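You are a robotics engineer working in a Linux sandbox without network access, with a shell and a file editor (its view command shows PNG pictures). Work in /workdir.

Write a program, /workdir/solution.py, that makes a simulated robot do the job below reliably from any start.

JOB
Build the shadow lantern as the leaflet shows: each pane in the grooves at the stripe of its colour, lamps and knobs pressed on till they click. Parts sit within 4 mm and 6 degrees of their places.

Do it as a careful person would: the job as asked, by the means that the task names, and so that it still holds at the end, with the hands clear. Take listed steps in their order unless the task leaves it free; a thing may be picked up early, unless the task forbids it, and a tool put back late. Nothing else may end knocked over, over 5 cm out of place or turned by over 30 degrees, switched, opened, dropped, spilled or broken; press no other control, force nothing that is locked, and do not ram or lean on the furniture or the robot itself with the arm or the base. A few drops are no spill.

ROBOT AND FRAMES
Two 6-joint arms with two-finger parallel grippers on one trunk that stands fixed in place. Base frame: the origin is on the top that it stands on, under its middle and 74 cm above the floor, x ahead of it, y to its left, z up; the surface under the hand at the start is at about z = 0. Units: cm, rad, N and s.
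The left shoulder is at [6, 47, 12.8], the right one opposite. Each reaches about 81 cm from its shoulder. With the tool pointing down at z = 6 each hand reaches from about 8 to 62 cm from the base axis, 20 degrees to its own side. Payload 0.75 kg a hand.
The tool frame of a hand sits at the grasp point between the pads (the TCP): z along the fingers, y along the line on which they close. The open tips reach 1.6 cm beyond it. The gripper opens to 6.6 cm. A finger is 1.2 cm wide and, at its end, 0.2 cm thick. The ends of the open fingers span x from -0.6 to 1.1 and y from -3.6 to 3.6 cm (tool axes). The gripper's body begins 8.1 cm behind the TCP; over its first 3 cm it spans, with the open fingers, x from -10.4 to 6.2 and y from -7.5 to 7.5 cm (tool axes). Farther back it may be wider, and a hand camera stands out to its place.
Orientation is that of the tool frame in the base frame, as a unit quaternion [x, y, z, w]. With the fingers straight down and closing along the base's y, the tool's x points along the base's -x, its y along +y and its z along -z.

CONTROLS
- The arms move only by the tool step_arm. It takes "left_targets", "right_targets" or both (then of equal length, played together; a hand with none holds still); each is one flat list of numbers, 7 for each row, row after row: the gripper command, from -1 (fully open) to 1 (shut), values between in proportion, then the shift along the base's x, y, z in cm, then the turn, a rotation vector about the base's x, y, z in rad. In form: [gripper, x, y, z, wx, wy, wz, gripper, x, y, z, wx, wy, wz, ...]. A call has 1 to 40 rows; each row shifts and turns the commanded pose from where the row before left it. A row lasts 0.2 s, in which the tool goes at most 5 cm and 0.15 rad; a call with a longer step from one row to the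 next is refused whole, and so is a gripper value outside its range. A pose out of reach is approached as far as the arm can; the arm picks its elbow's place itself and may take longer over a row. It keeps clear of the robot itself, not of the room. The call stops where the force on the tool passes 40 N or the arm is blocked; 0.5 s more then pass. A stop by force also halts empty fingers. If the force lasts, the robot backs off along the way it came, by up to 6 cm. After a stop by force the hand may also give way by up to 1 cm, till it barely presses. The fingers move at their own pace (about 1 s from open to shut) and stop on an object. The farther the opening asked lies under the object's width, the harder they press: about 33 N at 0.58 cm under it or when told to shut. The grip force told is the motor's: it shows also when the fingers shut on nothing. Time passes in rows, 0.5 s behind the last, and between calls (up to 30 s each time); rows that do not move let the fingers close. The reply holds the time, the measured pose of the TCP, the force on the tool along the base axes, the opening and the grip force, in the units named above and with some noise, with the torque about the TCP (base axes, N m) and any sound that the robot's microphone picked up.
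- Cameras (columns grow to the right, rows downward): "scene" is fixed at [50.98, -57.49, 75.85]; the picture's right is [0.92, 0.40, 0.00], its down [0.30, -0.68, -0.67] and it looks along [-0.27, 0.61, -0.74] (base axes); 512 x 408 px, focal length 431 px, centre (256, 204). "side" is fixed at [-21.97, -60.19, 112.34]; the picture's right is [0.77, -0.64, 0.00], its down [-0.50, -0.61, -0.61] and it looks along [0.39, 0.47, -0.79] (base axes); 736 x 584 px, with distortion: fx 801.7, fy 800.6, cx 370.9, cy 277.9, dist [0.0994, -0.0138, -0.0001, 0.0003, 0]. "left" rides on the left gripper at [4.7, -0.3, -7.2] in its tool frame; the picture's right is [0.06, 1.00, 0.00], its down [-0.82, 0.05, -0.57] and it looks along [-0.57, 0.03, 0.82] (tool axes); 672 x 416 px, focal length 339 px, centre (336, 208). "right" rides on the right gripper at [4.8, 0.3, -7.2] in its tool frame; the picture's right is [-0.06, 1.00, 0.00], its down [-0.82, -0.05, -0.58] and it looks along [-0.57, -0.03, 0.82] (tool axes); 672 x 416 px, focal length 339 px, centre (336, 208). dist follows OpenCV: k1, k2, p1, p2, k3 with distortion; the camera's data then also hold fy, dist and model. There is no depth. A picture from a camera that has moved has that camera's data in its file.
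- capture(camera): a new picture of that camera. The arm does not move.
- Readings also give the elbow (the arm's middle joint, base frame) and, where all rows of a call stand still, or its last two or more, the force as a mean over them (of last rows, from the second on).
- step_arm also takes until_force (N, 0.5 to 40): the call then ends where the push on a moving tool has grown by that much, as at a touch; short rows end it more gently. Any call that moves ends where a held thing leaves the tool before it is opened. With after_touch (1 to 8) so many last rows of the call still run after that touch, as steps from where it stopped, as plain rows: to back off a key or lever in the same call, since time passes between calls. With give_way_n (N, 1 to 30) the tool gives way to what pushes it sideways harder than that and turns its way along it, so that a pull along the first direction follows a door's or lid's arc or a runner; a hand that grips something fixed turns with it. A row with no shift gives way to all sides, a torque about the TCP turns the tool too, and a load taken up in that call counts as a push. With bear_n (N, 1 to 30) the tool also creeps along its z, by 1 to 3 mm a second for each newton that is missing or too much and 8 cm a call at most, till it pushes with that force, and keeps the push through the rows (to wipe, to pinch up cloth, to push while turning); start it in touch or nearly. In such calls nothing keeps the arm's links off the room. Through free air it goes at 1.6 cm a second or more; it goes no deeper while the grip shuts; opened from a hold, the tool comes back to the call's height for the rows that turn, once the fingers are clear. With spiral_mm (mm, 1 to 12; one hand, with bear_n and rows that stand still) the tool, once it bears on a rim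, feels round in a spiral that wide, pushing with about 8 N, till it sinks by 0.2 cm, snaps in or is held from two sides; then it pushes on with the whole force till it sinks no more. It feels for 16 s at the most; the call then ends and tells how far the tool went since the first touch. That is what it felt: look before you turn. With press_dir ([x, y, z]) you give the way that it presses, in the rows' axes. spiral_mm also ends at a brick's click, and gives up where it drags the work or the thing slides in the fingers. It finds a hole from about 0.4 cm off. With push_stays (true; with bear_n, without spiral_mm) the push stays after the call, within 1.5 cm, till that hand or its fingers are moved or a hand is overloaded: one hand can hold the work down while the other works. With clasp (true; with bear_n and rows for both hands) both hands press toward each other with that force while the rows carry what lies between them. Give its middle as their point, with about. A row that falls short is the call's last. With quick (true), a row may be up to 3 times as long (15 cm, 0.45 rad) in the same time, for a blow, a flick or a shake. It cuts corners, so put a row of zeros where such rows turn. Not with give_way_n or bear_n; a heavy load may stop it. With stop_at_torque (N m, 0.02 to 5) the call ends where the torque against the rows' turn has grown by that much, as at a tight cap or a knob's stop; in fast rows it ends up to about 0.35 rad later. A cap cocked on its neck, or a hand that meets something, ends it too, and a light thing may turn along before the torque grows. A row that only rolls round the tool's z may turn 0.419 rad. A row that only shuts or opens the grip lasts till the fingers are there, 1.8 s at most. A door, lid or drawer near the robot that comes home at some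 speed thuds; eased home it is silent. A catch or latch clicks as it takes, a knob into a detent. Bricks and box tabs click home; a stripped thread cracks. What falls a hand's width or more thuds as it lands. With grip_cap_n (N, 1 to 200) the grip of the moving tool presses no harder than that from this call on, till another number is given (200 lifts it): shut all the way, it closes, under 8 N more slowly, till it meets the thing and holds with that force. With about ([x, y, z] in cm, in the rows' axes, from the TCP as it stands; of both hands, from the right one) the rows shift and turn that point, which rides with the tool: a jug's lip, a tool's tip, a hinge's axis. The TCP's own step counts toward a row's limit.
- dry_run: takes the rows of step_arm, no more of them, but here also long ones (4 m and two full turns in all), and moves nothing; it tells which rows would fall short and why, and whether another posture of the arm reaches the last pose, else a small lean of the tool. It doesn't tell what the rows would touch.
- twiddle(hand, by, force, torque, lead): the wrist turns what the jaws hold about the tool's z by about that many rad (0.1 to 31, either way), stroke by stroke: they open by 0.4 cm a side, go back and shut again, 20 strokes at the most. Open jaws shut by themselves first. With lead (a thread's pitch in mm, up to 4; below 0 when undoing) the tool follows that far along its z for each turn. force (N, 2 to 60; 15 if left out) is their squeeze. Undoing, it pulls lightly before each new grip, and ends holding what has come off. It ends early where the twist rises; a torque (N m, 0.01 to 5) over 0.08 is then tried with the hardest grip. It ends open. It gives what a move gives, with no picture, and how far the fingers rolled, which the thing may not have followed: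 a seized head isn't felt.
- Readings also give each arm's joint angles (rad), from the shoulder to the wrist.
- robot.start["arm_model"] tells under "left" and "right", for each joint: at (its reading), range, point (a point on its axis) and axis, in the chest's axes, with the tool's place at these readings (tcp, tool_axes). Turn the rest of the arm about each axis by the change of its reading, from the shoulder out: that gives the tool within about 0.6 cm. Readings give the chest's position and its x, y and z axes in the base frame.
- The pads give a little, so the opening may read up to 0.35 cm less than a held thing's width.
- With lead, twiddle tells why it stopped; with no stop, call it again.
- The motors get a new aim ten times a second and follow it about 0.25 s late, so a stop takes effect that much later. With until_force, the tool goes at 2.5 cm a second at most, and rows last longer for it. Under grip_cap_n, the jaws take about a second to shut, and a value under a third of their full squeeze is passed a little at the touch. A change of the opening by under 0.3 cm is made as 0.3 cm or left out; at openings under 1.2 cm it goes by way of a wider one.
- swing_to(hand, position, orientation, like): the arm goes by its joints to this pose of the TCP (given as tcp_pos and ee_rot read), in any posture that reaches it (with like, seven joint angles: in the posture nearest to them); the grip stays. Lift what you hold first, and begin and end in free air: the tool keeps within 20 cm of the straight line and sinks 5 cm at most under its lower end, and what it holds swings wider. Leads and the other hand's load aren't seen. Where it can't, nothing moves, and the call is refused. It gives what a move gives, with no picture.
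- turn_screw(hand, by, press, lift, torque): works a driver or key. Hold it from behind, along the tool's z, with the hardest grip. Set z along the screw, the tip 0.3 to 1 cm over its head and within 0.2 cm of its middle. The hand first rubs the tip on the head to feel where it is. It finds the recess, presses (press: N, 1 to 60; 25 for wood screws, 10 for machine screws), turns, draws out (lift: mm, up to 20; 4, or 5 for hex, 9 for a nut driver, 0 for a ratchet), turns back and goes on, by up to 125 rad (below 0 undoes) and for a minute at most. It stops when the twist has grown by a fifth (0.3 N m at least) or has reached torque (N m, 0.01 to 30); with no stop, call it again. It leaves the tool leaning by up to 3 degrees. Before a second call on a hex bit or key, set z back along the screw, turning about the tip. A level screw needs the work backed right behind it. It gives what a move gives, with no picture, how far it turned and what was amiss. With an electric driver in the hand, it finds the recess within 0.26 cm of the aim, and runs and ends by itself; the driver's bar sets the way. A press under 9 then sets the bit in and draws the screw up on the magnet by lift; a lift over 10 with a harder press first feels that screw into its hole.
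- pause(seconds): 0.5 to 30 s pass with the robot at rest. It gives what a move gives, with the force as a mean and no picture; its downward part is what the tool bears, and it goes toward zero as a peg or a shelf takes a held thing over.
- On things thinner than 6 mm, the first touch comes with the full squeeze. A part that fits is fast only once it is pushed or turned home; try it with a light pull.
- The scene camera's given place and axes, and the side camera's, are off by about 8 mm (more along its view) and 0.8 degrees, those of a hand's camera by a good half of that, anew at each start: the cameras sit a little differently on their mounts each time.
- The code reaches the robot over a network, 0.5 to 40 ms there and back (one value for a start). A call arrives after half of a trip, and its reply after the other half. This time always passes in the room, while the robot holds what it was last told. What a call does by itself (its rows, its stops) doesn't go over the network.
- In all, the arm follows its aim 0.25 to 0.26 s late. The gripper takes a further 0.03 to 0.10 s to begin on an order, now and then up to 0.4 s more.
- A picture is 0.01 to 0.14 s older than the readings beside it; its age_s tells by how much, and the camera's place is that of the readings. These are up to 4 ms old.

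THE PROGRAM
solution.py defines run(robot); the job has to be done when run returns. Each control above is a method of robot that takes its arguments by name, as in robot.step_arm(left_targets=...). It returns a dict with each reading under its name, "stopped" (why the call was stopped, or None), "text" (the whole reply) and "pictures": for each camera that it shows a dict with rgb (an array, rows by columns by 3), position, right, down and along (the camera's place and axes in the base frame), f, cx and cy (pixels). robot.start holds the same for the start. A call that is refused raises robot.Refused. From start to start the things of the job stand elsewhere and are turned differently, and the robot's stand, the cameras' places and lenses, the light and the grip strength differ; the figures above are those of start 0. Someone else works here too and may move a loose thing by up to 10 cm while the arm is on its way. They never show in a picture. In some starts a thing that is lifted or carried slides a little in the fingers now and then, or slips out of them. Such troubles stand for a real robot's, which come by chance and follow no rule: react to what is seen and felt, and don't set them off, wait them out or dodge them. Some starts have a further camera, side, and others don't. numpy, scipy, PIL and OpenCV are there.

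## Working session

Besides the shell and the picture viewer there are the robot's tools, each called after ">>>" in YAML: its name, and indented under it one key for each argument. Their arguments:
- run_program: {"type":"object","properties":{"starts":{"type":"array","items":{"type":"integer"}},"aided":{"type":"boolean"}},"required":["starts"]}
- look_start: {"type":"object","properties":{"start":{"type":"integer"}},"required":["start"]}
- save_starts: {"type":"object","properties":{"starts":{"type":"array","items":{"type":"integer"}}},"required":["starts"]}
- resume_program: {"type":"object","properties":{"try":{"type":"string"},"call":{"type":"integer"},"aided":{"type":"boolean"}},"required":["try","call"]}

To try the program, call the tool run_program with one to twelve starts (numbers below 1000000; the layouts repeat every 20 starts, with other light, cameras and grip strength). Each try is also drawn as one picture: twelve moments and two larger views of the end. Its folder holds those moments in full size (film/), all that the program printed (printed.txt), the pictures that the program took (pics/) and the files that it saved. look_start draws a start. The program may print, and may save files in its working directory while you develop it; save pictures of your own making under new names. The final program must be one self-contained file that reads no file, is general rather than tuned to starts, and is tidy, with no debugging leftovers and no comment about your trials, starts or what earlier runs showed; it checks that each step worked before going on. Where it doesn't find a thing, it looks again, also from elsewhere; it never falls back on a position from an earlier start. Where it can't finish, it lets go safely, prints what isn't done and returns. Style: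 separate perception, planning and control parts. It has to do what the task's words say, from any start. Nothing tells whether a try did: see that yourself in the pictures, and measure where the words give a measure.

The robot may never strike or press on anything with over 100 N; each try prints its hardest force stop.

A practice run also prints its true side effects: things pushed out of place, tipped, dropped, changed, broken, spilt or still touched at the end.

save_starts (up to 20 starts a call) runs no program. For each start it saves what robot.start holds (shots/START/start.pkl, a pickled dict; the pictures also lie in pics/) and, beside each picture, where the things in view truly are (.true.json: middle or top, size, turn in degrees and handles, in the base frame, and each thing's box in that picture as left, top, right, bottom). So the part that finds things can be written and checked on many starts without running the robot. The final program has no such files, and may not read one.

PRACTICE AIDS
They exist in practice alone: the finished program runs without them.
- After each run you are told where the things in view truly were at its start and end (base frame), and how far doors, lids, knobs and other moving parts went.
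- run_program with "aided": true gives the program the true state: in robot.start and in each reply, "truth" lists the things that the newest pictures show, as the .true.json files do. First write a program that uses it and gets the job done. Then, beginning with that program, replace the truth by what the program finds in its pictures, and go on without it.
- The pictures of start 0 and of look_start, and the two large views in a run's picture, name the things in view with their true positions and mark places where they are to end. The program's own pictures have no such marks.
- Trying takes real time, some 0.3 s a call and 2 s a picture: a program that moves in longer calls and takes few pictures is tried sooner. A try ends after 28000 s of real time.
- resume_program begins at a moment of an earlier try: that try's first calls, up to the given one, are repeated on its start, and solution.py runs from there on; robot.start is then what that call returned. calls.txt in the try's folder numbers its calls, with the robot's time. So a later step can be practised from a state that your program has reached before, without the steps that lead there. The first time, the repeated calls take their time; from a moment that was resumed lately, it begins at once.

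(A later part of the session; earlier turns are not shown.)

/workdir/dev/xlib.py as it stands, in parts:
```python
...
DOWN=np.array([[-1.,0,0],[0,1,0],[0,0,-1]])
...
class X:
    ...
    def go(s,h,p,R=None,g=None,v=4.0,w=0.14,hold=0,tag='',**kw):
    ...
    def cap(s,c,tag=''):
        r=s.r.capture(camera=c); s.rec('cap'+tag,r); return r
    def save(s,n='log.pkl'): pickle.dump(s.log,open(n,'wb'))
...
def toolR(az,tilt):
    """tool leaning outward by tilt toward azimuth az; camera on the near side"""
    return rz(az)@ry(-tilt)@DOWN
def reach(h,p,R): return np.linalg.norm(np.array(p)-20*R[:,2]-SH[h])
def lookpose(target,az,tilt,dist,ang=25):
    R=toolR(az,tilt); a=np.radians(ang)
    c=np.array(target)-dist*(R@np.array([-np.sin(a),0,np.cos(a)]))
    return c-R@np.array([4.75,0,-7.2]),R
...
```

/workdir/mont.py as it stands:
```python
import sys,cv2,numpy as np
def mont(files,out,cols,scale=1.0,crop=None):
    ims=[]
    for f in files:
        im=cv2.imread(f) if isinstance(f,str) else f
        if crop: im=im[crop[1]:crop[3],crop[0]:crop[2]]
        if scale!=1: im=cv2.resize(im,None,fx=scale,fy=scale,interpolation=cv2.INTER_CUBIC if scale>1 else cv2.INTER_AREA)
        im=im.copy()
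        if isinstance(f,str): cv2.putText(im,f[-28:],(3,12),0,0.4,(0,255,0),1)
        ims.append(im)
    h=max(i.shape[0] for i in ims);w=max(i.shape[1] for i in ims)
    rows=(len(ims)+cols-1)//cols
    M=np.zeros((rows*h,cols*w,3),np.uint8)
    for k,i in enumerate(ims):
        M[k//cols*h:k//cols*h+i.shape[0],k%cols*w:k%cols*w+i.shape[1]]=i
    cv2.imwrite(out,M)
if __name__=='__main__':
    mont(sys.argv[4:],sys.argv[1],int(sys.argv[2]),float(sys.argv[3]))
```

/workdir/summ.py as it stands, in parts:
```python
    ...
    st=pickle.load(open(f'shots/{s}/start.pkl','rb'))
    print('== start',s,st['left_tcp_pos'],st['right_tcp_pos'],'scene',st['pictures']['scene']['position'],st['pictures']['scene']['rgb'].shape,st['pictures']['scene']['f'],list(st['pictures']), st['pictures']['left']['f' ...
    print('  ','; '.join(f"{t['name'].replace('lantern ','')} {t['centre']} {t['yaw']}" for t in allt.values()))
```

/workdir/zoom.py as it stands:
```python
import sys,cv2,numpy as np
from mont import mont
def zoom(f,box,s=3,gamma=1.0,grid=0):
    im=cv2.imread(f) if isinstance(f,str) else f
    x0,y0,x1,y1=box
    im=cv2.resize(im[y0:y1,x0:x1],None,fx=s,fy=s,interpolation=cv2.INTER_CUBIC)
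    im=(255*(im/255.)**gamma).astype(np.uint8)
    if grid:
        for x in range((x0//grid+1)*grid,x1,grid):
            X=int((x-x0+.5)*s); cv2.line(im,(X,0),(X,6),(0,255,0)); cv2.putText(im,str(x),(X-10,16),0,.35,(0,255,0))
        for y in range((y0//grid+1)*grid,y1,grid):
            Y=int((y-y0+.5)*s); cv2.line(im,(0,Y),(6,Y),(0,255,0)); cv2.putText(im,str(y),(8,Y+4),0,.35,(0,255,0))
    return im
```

View /workdir/v/a.png

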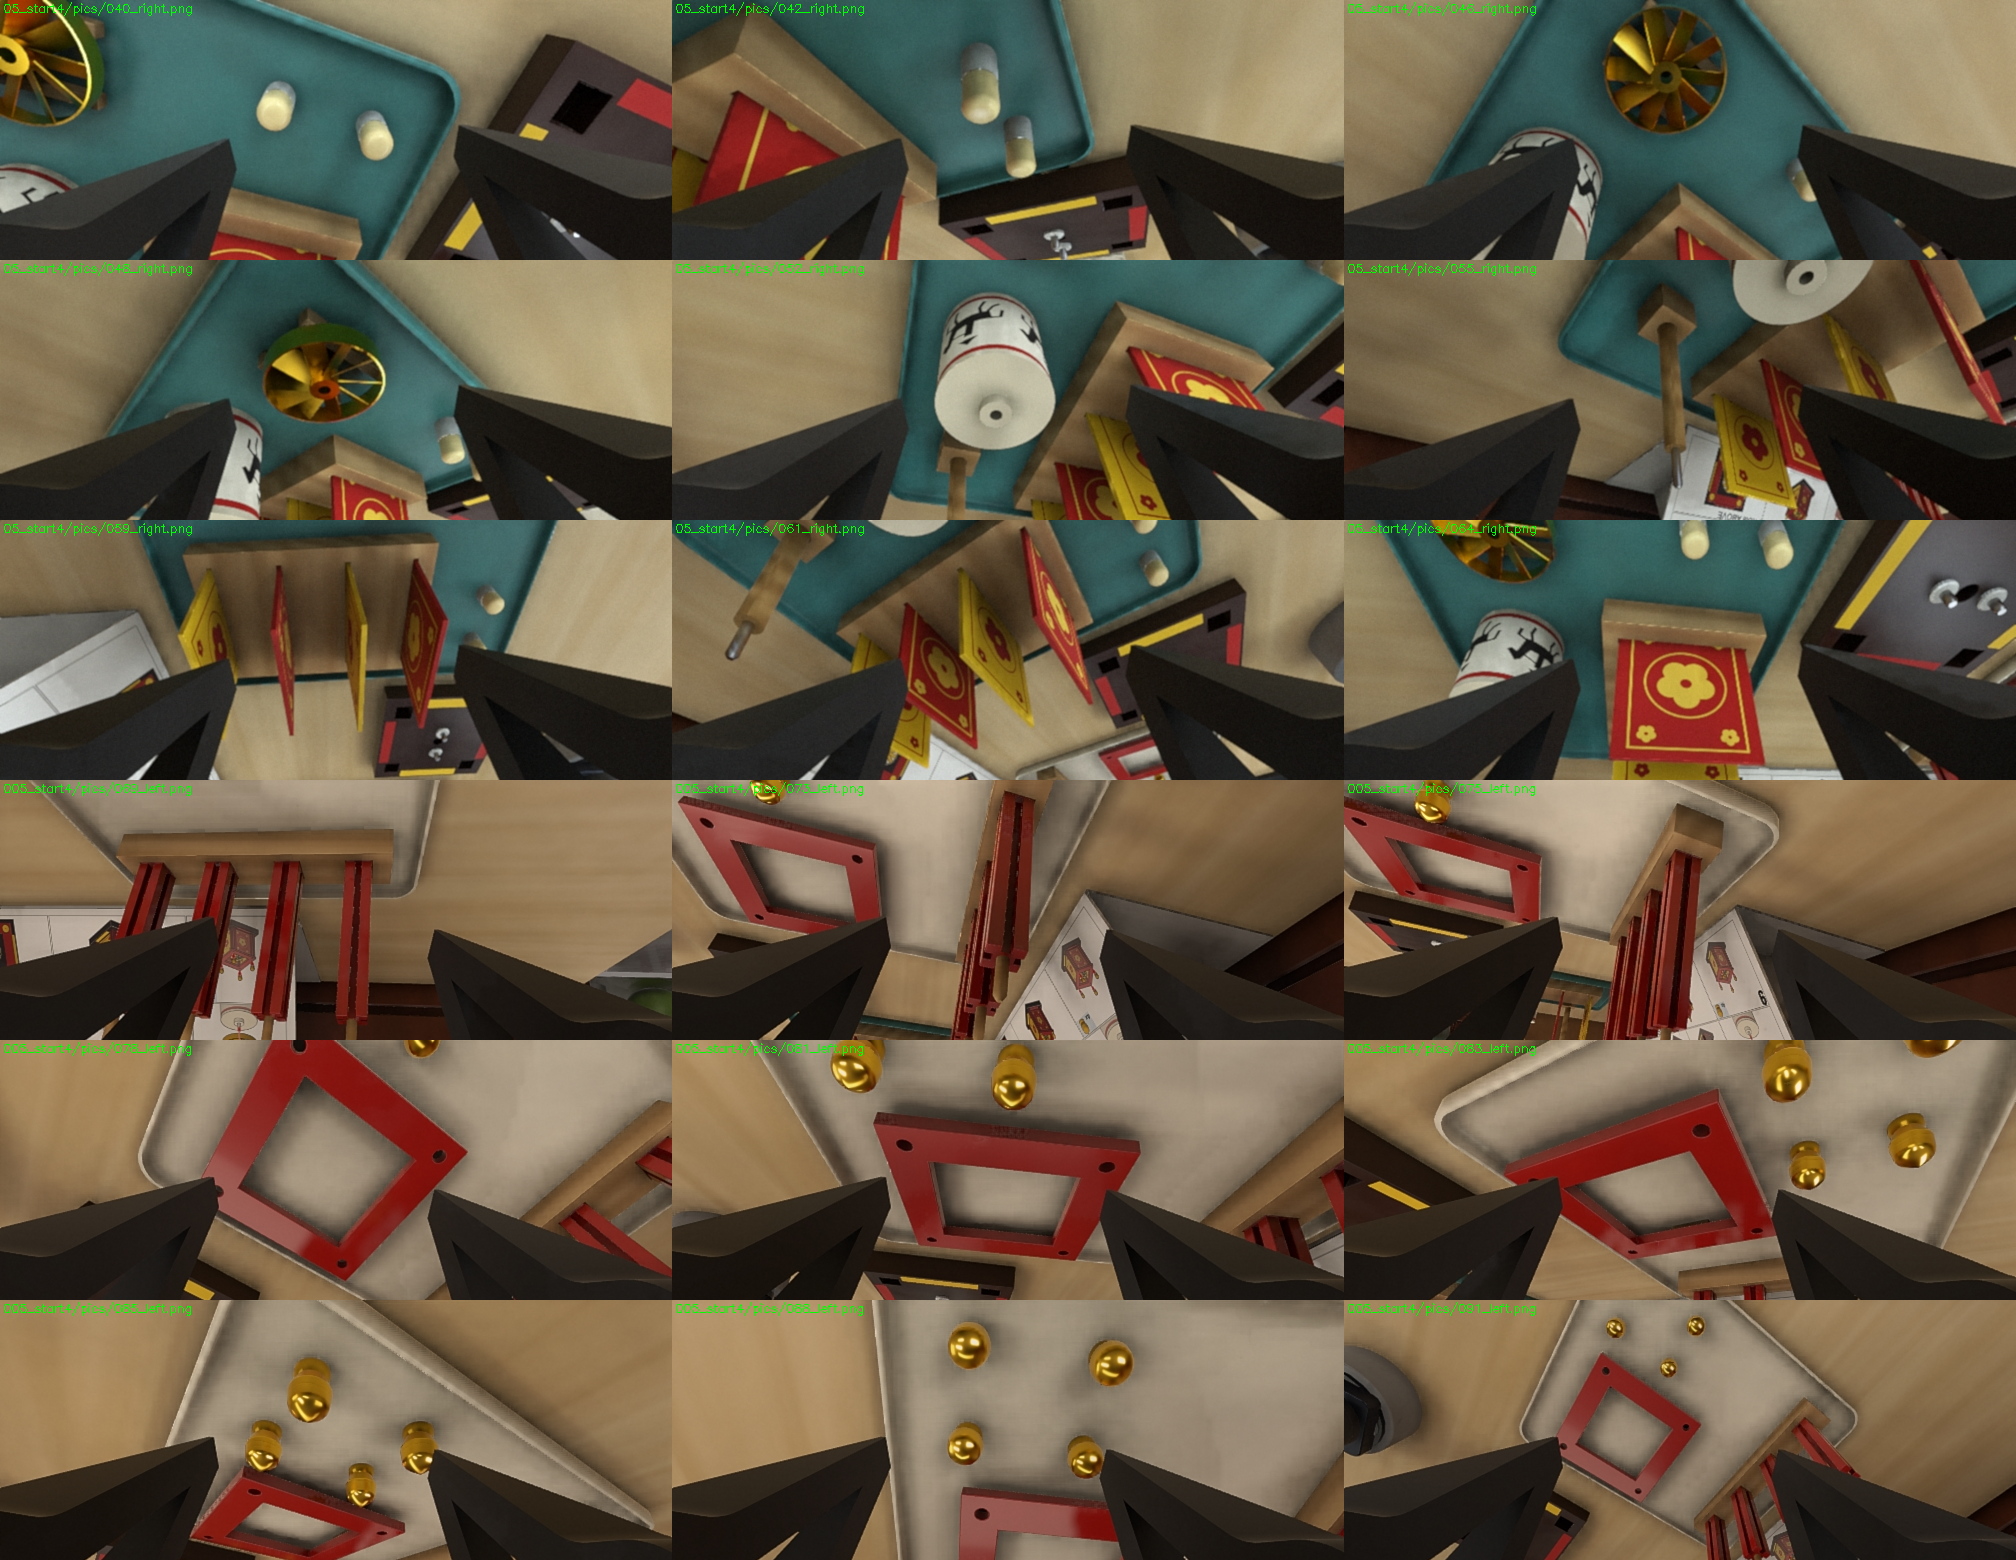

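```bash
cd /workdir; cat > dev/meas.py <<'E'
"""dev: parametric multi-view edge fitting"""
import numpy as np, cv2, json, glob, pickle
from scipy.spatial.transform import Rotation as Rot
from scipy.optimize import least_squares
def rz(d): return Rot.from_euler('z',d,degrees=True).as_matrix()
class Cam:
    def __init__(s,f):
        s.name=f; j=json.load(open(f[:-4]+'.json')); s.bgr=cv2.imread(f); s.img=s.bgr[...,::-1].astype(np.float32)
        R=np.array([j['right'],j['down'],j['along']]).T; u,_,v=np.linalg.svd(R); s.R0=u@v; s.p0=np.array(j['position']); s.f=j['f']; s.c=np.array([j['cx']-.5,j['cy']-.5])
        s.d=np.zeros(6)
        s.hand='left' if 'left' in f[-12:] else 'right'
    def pose(s,d=None):
        d=s.d if d is None else d
        return Rot.from_rotvec(d[3:]).as_matrix()@s.R0, s.p0+d[:3]
    def proj(s,X,d=None):
        R,p=s.pose(d); Y=(np.asarray(X,float)-p)@R
        return Y[...,:2]/Y[...,2:]*s.f+s.c
    def ray(s,uv):
        R,p=s.pose(); v=R@np.array([*((np.array(uv)-s.c)/s.f),1]); return p,v/np.linalg.norm(v)
    def onz(s,uv,z):
        p,v=s.ray(uv); return p+v*(z-p[2])/v[2]
    def fingers(s):
        g=cv2.GaussianBlur(s.img,(0,0),1.5); m=((g.max(2)<85)&(g.max(2)-g.min(2)<22)).astype(np.uint8)
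        m[:115]=0; m[:,255:430]=0
        m=cv2.morphologyEx(m,cv2.MORPH_OPEN,np.ones((5,5)))
        n,l=cv2.connectedComponents(m); keep=set(l[260:,2])|set(l[260:,-3]); keep.discard(0)
        return cv2.dilate(np.isin(l,list(keep)).astype(np.uint8),np.ones((9,9)))
def seg(a,b,n=12,m=0.08):
    t=np.linspace(m,1-m,n)[:,None]; a=np.array(a,float);b=np.array(b,float)
    return a+t*(b-a),np.tile((b-a)/np.linalg.norm(b-a),(n,1))
def rect(x0,x1,y0,y1,z,n=10):
    c=[(x0,y0,z),(x1,y0,z),(x1,y1,z),(x0,y1,z)]
    return [seg(c[i],c[(i+1)%4],n) for i in range(4)]
def circ(x,y,z,r,n=24,a0=0,a1=2*np.pi):
    a=a0+(a1-a0)*(np.arange(n)+.5)/n
    return [(np.c_[x+r*np.cos(a),y+r*np.sin(a),np.full(n,z)],np.c_[-np.sin(a),np.cos(a),0*a])]
def sil(x,y,z0,z1,r,eye,n=6,r1=None):
    v=np.array([eye[0]-x,eye[1]-y]); D=np.linalg.norm(v); a=np.arctan2(v[1],v[0]); b=np.arccos(min(r/D,.999)); r1=r if r1 is None else r1
    return [seg((x+r*np.cos(t),y+r*np.sin(t),z0),(x+r1*np.cos(t),y+r1*np.sin(t),z1),n) for t in(a+b,a-b)]
def arc(x,y,z,r,eye,near,n=12,cut=0.15):
    v=np.array([eye[0]-x,eye[1]-y]); D=np.linalg.norm(v); a=np.arctan2(v[1],v[0]); b=np.arccos(min(r/D,.999))
    return circ(x,y,z,r,n,a-b+cut,a+b-cut) if near else circ(x,y,z,r,n,a+b+cut,a+2*np.pi-b-cut)
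def cat(L): return np.vstack([l[0] for l in L]),np.vstack([l[1] for l in L])
def search(cam,X,T,L,mask=None,thr=3):
    u=cam.proj(X); t=cam.proj(X+T*.01)-u; t/=np.linalg.norm(t,axis=1)[:,None]+1e-12; n=np.c_[-t[:,1],t[:,0]]
    s=np.arange(-L-1,L+1.01,.5); P=0
    for k in(-1,0,1):
        q=(u[:,None]+s[None,:,None]*n[:,None]+k*t[:,None]).astype(np.float32)
        P=P+cv2.remap(cam.img,q[...,0],q[...,1],cv2.INTER_CUBIC)/3
    G=np.linalg.norm(P[:,3:]-P[:,:-3],axis=2)/1.5; sm=(s[3:]+s[:-3])/2
    i=np.argmax((G*np.exp(-.5*(sm/L)**2))[:,1:-1]*((G[:,1:-1]>=G[:,2:])&(G[:,1:-1]>=G[:,:-2])),1)+1; r=np.arange(len(u))
    a,b,c=G[r,i-1],G[r,i],G[r,i+1]; off=sm[i]+.5*np.clip(.5*(a-c)/np.minimum(a-2*b+c,-1e-6),-1,1)
    H,W=cam.img.shape[:2]
    ok=(b>thr)&(u[:,0]>3)&(u[:,0]<W-4)&(u[:,1]>3)&(u[:,1]<H-4)
    if mask is not None: ok&=mask[np.clip(u[:,1],0,H-1).astype(int),np.clip(u[:,0],0,W-1).astype(int)]==0
    return u+off[:,None]*n,n,ok
def fit(cams,model,P,free,Ls=(4,3,2,2),camsig=(1,.1),verbose=True,fixcam=False):
    """model(P,eye,k)->(X,T) world"""
    masks=[c.fingers() for c in cams]
    for L in Ls:
        eyes=[c.pose()[1] for c in cams]
        M=[search(c,*model(P,eyes[k],k),L,masks[k]) for k,c in enumerate(cams)]
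        nf=len(free)
        def res(x):
            Q=dict(P); Q.update(zip(free,x[:nf])); out=[]
            for k,c in enumerate(cams):
                d=c.d if fixcam else x[nf+6*k:nf+6*k+6]; q,n,ok=M[k]
                out.append((((c.proj(model(Q,eyes[k],k)[0],d)-q)*n).sum(1))[ok])
                if not fixcam: out.append(.3*d/np.repeat(camsig,3))
            return np.concatenate(out)
        x0=np.r_[[P[f] for f in free],[] if fixcam else np.concatenate([c.d for c in cams])]
        r=least_squares(res,x0,loss='cauchy',f_scale=max(.4,L/6),max_nfev=15,x_scale='jac')
        P.update(zip(free,r.x[:nf]))
        if not fixcam:
            for k,c in enumerate(cams): c.d=r.x[nf+6*k:nf+6*k+6]
    if verbose:
        C=np.linalg.pinv(r.jac.T@r.jac); print('med res',np.median(abs(r.fun)).round(3),{f:f'{P[f]:.3f}±{.3*np.sqrt(C[i,i]):.3f}' for i,f in enumerate(free)})
    return P
def draw(cam,X,s=2,box=None,gamma=.7):
    im=cv2.resize(cam.bgr,None,fx=s,fy=s,interpolation=cv2.INTER_CUBIC); im=(255*(im/255.)**gamma).astype(np.uint8)
    for u in cam.proj(X):
        if abs(u).max()<2000: cv2.circle(im,(int((u[0]+.5)*s*8-4),int((u[1]+.5)*s*8-4)),8,(0,255,0),-1,cv2.LINE_AA,3)
    if box is not None: im=im[box[1]*s:box[3]*s,box[0]*s:box[2]*s]
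    return im
def coarse(cam,X,T,rng=45,blur=2):
    """rotate camera to best oriented-edge match"""
    g=cv2.GaussianBlur(cam.img,(0,0),blur); gx=cv2.Sobel(g,cv2.CV_32F,1,0); gy=cv2.Sobel(g,cv2.CV_32F,0,1)
    m=cam.fingers(); gx[m>0]=0; gy[m>0]=0
    best=None; R,p=cam.pose(); d0=cam.d.copy()
    H,W=m.shape
    for roll in np.radians([-6,-3,0,3,6]):
      for sc in (-.05,0,.05):
        d=d0.copy(); d[3:]=(Rot.from_rotvec(R[:,2]*roll)*Rot.from_rotvec(d0[3:])).as_rotvec(); d[:3]+=sc*(X.mean(0)-p)
        u=cam.proj(X,d); t=cam.proj(X+T*.01,d)-u; t/=np.linalg.norm(t,axis=1)[:,None]+1e-12; n=np.c_[-t[:,1],t[:,0]]
        sh=np.stack(np.meshgrid(np.arange(-rng,rng+1,3),np.arange(-rng,rng+1,3)),-1).reshape(-1,2)
        q=(u[None]+sh[:,None]).astype(np.float32)
        a=cv2.remap(gx,q[...,0],q[...,1],cv2.INTER_NEAREST); b=cv2.remap(gy,q[...,0],q[...,1],cv2.INTER_NEAREST)
        S=np.sqrt(np.linalg.norm(a*n[None,:,:1]+b*n[None,:,1:],axis=2)).sum(1)-np.sqrt(np.linalg.norm(a*t[None,:,:1]+b*t[None,:,1:],axis=2)).sum(1); i=S.argmax()
        if best is None or S[i]>best[0]: best=(S[i],d,u+sh[i])
    _,d,u=best; ok=(u[:,0]>0)&(u[:,0]<W)&(u[:,1]>0)&(u[:,1]<H)
    r=least_squares(lambda e:np.r_[(cam.proj(X[ok],e)-u[ok]).ravel(),(e[:3]-d[:3])*30],d); cam.d=r.x
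E
cat > dev/m_base.py <<'E'
import sys; sys.path[:0]=['dev','.']
from meas import *; from mont import mont
def base(P,eye,pose,full=True):
    R=rz(pose[2]); o=np.array([pose[0],pose[1],0]); e=R.T@(eye-o); h=P['h']; L=[]
    for s in(1,-1):
        L+=rect(s*P['s0'],s*P['s1'],-P['sl'],P['sl'],h+P['sh'])+rect(-P['sl'],P['sl'],s*P['s0'],s*P['s1'],h+P['sh'])
        for t in(1,-1): L+=rect(s*P['c']-P['w'],s*P['c']+P['w'],t*P['c']-P['w'],t*P['c']+P['w'],h,5)
        z=0 if s*e[0]>7 else h; L.append(seg((7*s,-7,z),(7*s,7,z),20))
        z=0 if s*e[1]>7 else h; L.append(seg((-7,7*s,z),(7,7*s,z),20))
        if full:
            L+=arc(s*P['px'],0,P['bz'],P['br'],e,False,10)+arc(s*P['px'],0,h,P['br'],e,True,10)+circ(s*P['px'],0,P['pz'],P['pr'],8)
    L+=circ(0,0,h,P['hr'])
    X,T=cat(L); return X@R.T+o,T@R.T
PB=dict(h=2.2,sh=0.0,s0=5.7,s1=6.8,sl=3.6,c=5.0,w=1.0,px=1.7,bz=2.6,br=.7,pz=3.8,pr=.2,hr=.55)
if __name__=='__main__':
    fs=[f'runs/005_start4/pics/{n}.png' for n in '005_right 007_right 009_right 011_right 014_right 016_right 018_right 020_right 095_left 097_left 099_left'.split()]
    fs2=[f'runs/004_start16/pics/{n}.png' for n in '015_right 017_right 019_right 021_right'.split()]
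    cams=[Cam(f) for f in fs+fs2]; poses=[(19.1,-6.3,-92)]*len(fs)+[(22.3,-.4,-18)]*4
    P=PB
    for k,c in enumerate(cams):
        coarse(c,*base(P,c.p0,poses[k],False))
        fit([c],lambda P,e,_:base(P,e,poses[k],False),P,[],(10,6,4),verbose=False)
    fit(cams,lambda P,e,k:base(P,e,poses[k],False),P,'s0 s1 sl c w hr'.split(),(6,4,3))
    fit(cams,lambda P,e,k:base(P,e,poses[k]),P,'h s0 s1 sl c w hr px bz br pz pr'.split(),(5,3,2,2))
    for c in cams: print(c.name[-13:],c.d[:3].round(2),np.degrees(c.d[3:]).round(2))
    mont([draw(cams[k],base(P,cams[k].pose()[1],poses[k])[0],2,(130,0,560,260)) for k in(0,4,6,14)],'v/a.png',2)
E
time python3 dev/m_base.py
```

```text
med res 0.182 {'s0': '5.607±0.001', 's1': '6.770±0.002', 'sl': '3.649±0.001', 'c': '4.927±0.001', 'w': '0.925±0.001', 'hr': '0.611±0.002'}
med res 0.18 {'h': '2.252±0.005', 's0': '5.611±0.001', 's1': '6.775±0.002', 'sl': '3.652±0.001', 'c': '4.929±0.001', 'w': '0.926±0.001', 'hr': '0.610±0.002', 'px': '1.767±0.002', 'bz': '2.614±0.007', 'br': '0.730±0.002', 'pz': '3.648±0.006', 'pr': '0.213±0.002'}
005_right.png [ 0.65 -0.5   0.69] [1.17 2.67 1.79]
007_right.png [ 0.58 -0.61  0.85] [0.75 2.57 2.27]
009_right.png [ 0.69 -0.15  0.43] [0.96 3.08 1.99]
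011_right.png [ 0.75 -0.28  0.58] [0.97 1.69 1.97]
014_right.png [ 0.88 -0.27  0.7 ] [0.99 0.38 1.88]
016_right.png [ 0.44 -0.8   0.38] [0.2  1.42 0.93]
018_right.png [ 0.69 -0.51  0.59] [1.2  2.72 1.78]
020_right.png [ 0.82 -0.36  0.5 ] [1.88 3.37 1.67]
/095_left.png [0.1  0.77 0.46] [0.48 0.21 2.26]
/097_left.png [0.23 0.7  0.36] [1.01 1.11 1.79]
/099_left.png [-0.27  0.76  0.04] [-0.11  0.74  2.18]
015_right.png [-0.37 -0.47  0.29] [ 1.84  1.7  -1.22]
017_right.png [-0.37 -0.38  0.3 ] [ 1.79  1.64 -1.49]
019_right.png [-0.43 -0.35  0.13] [ 1.58  1.41 -2.17]
021_right.png [-0.36 -0.38  0.24] [ 1.82  1.53 -1.73]
real	1m13.010s
user	1m18.991s
sys	0m1.179s
```

View /workdir/v/a.png

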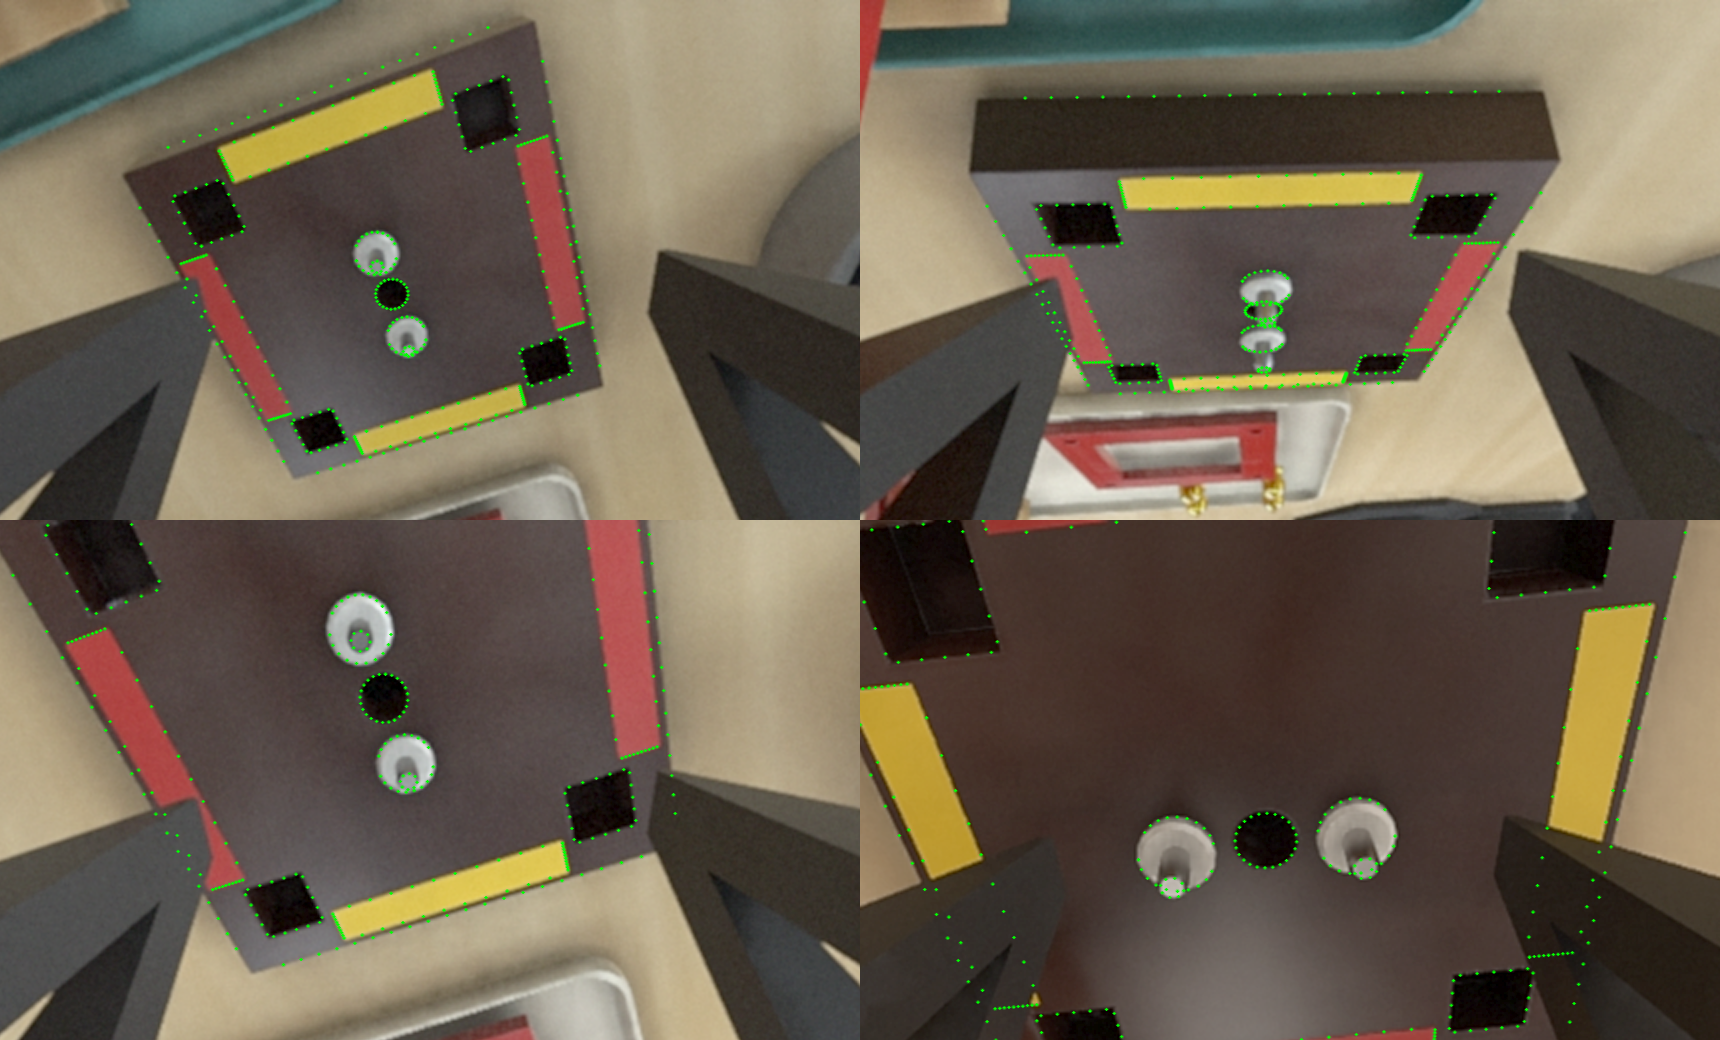

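```bash
cd /workdir; python3 - <<'E'
from zoom import *
import pickle
d='runs/005_start4/pics/'
L=pickle.load(open('runs/005_start4/log.pkl','rb'))
print([r.get('right_finger_gap') for t,r,c in L if t=='go'][10:20])
mont([zoom(d+n+'_right.png',(0,60,672,416),1,0.5,50) for n in ('038','024','026','028','031','035')],'v/a.png',2)
E
```

```text
[6.61, 4.99, 3.31, 2.0, 1.3, 0.61, 0.0, 6.58, 6.58, 6.58]
```

View /workdir/v/a.png

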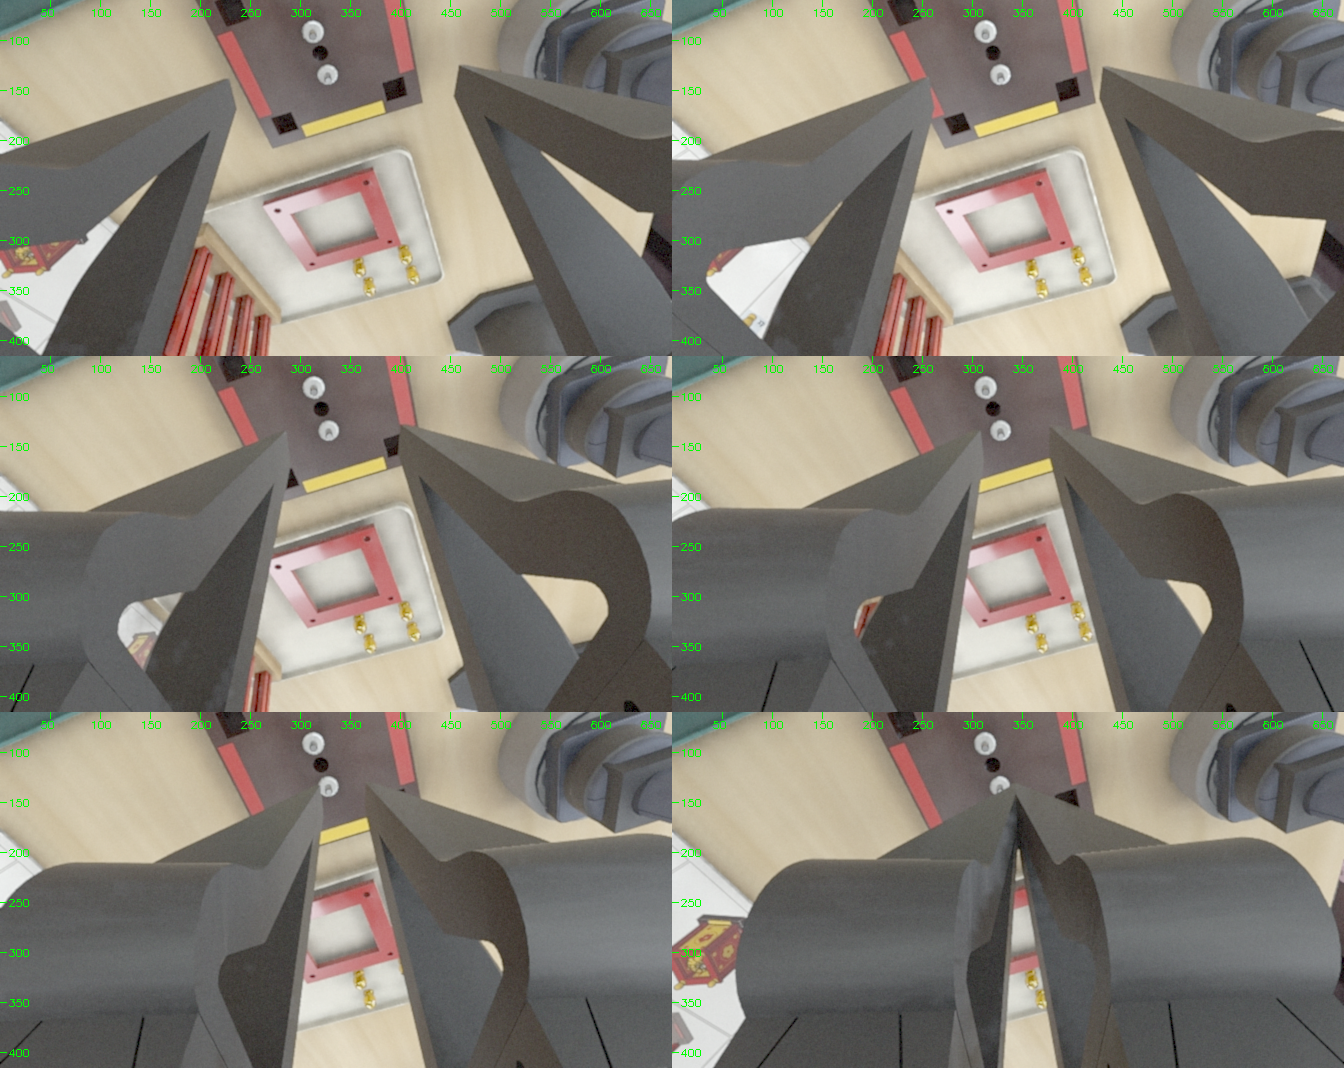

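```bash
cd /workdir; cat > dev/kin.py <<'E'
import numpy as np
def Rz(a): c,s=np.cos(a),np.sin(a); return np.array([[c,-s,0],[s,c,0],[0,0,1.]])
def Ry(a): c,s=np.cos(a),np.sin(a); return np.array([[c,0,s],[0,1,0],[-s,0,c]])
UP=np.array([5.955,0,30.0]); FORE=30.0; HAND=19.97
SHO={'left':np.array([6,47,12.8]),'right':np.array([6,-47,12.8])}
def fk(h,q,full=False):
    R0=Rz(q[0]); R1=R0@Ry(q[1]); e=SHO[h]+R1@UP; R2=R1@Ry(q[2]); w=e+R2[:,2]*FORE
    R3=R2@Rz(q[3]); R4=R3@Ry(q[4]); R=R4@Rz(q[5]); p=w+R[:,2]*HAND
    if full: return p,R,np.array([R0[:,2],R1[:,1],R2[:,1],R3[:,2],R4[:,1],R[:,2]]),np.array([SHO[h],SHO[h],e,w,w,w])
    return p,R
def ik(h,p,R):
    w=p-HAND*R[:,2]-SHO[h]; q0=np.arctan2(w[1],w[0]); r=np.hypot(w[0],w[1]); d=np.linalg.norm(w); U=np.linalg.norm(UP); a0=np.arctan2(UP[0],UP[2])
    c=(d*d-U*U-FORE**2)/(2*U*FORE)
    if abs(c)>1: return None
    b=np.arccos(c); q1=np.arctan2(r,w[2])-np.arctan2(FORE*np.sin(b),U+FORE*np.cos(b))-a0; q2=b+a0
    M=(Rz(q0)@Ry(q1+q2)).T@R
    return np.array([q0,q1,q2,np.arctan2(M[1,2],M[0,2]),np.arccos(M[2,2]),np.arctan2(M[2,1],-M[2,0])])
def readq(h,rep):
    q=np.array(rep[h+'_joint angles'])[[0,1,3,4,5,6]]
    return q*([-1,1,1,-1,1,-1] if h=='left' else 1)
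E
cat > dev/e3.py <<'E'
def run(robot):
    x=X(robot); rng=np.random.default_rng(1)
    B=np.array([t['centre'] for t in robot.start['truth'] if t['name']=='lantern base'][0]); B[2]=2.2
    def look(h,t,az,tilt,d,ang=25,roll=0):
        p,R=lookpose(t,az,tilt,d,ang)
        R2=Rot.from_rotvec(np.radians(roll)*np.array([np.cos(np.radians(az)),np.sin(np.radians(az)),0])).as_matrix()
        p=t+R2@(p-t); R=R2@R
        if reach(h,p,R)>59 or p[2]<16.5 or p[0]<11 or p[0]>36: return False
        x.go(h,p,R,hold=1); x.cap(h); return True
    try:
        x.go('left',[20,38,30])
        for h,sg in(('right',1),('left',-1)):
            x.go(h,[20,-sg*15,24]); n=0
            while n<20:
                n+=look(h,B,sg*rng.uniform(-10,110),rng.uniform(-10,35),rng.uniform(22,34),rng.uniform(18,32),rng.uniform(-15,15))
            p=B+[0,-sg*10,17]; R=toolR(sg*80,15)
            x.go(h,p,R); x.cap(h)
            if h=='right':
              for ax in range(3):
                for st in [.2]*6+[-.2]*10:
                    p=p+np.eye(3)[ax]*st; x.go(h,p,R,tag='small')
                    if ax==0: x.cap(h)
              for i in range(5): x.go(h,p,R,hold=4,tag='wait')
            x.go(h,[20,-sg*38,28],DOWN)
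    finally: x.save()
E
cat dev/xlib.py dev/e3.py > solution.py
```

```text
(no output)
```

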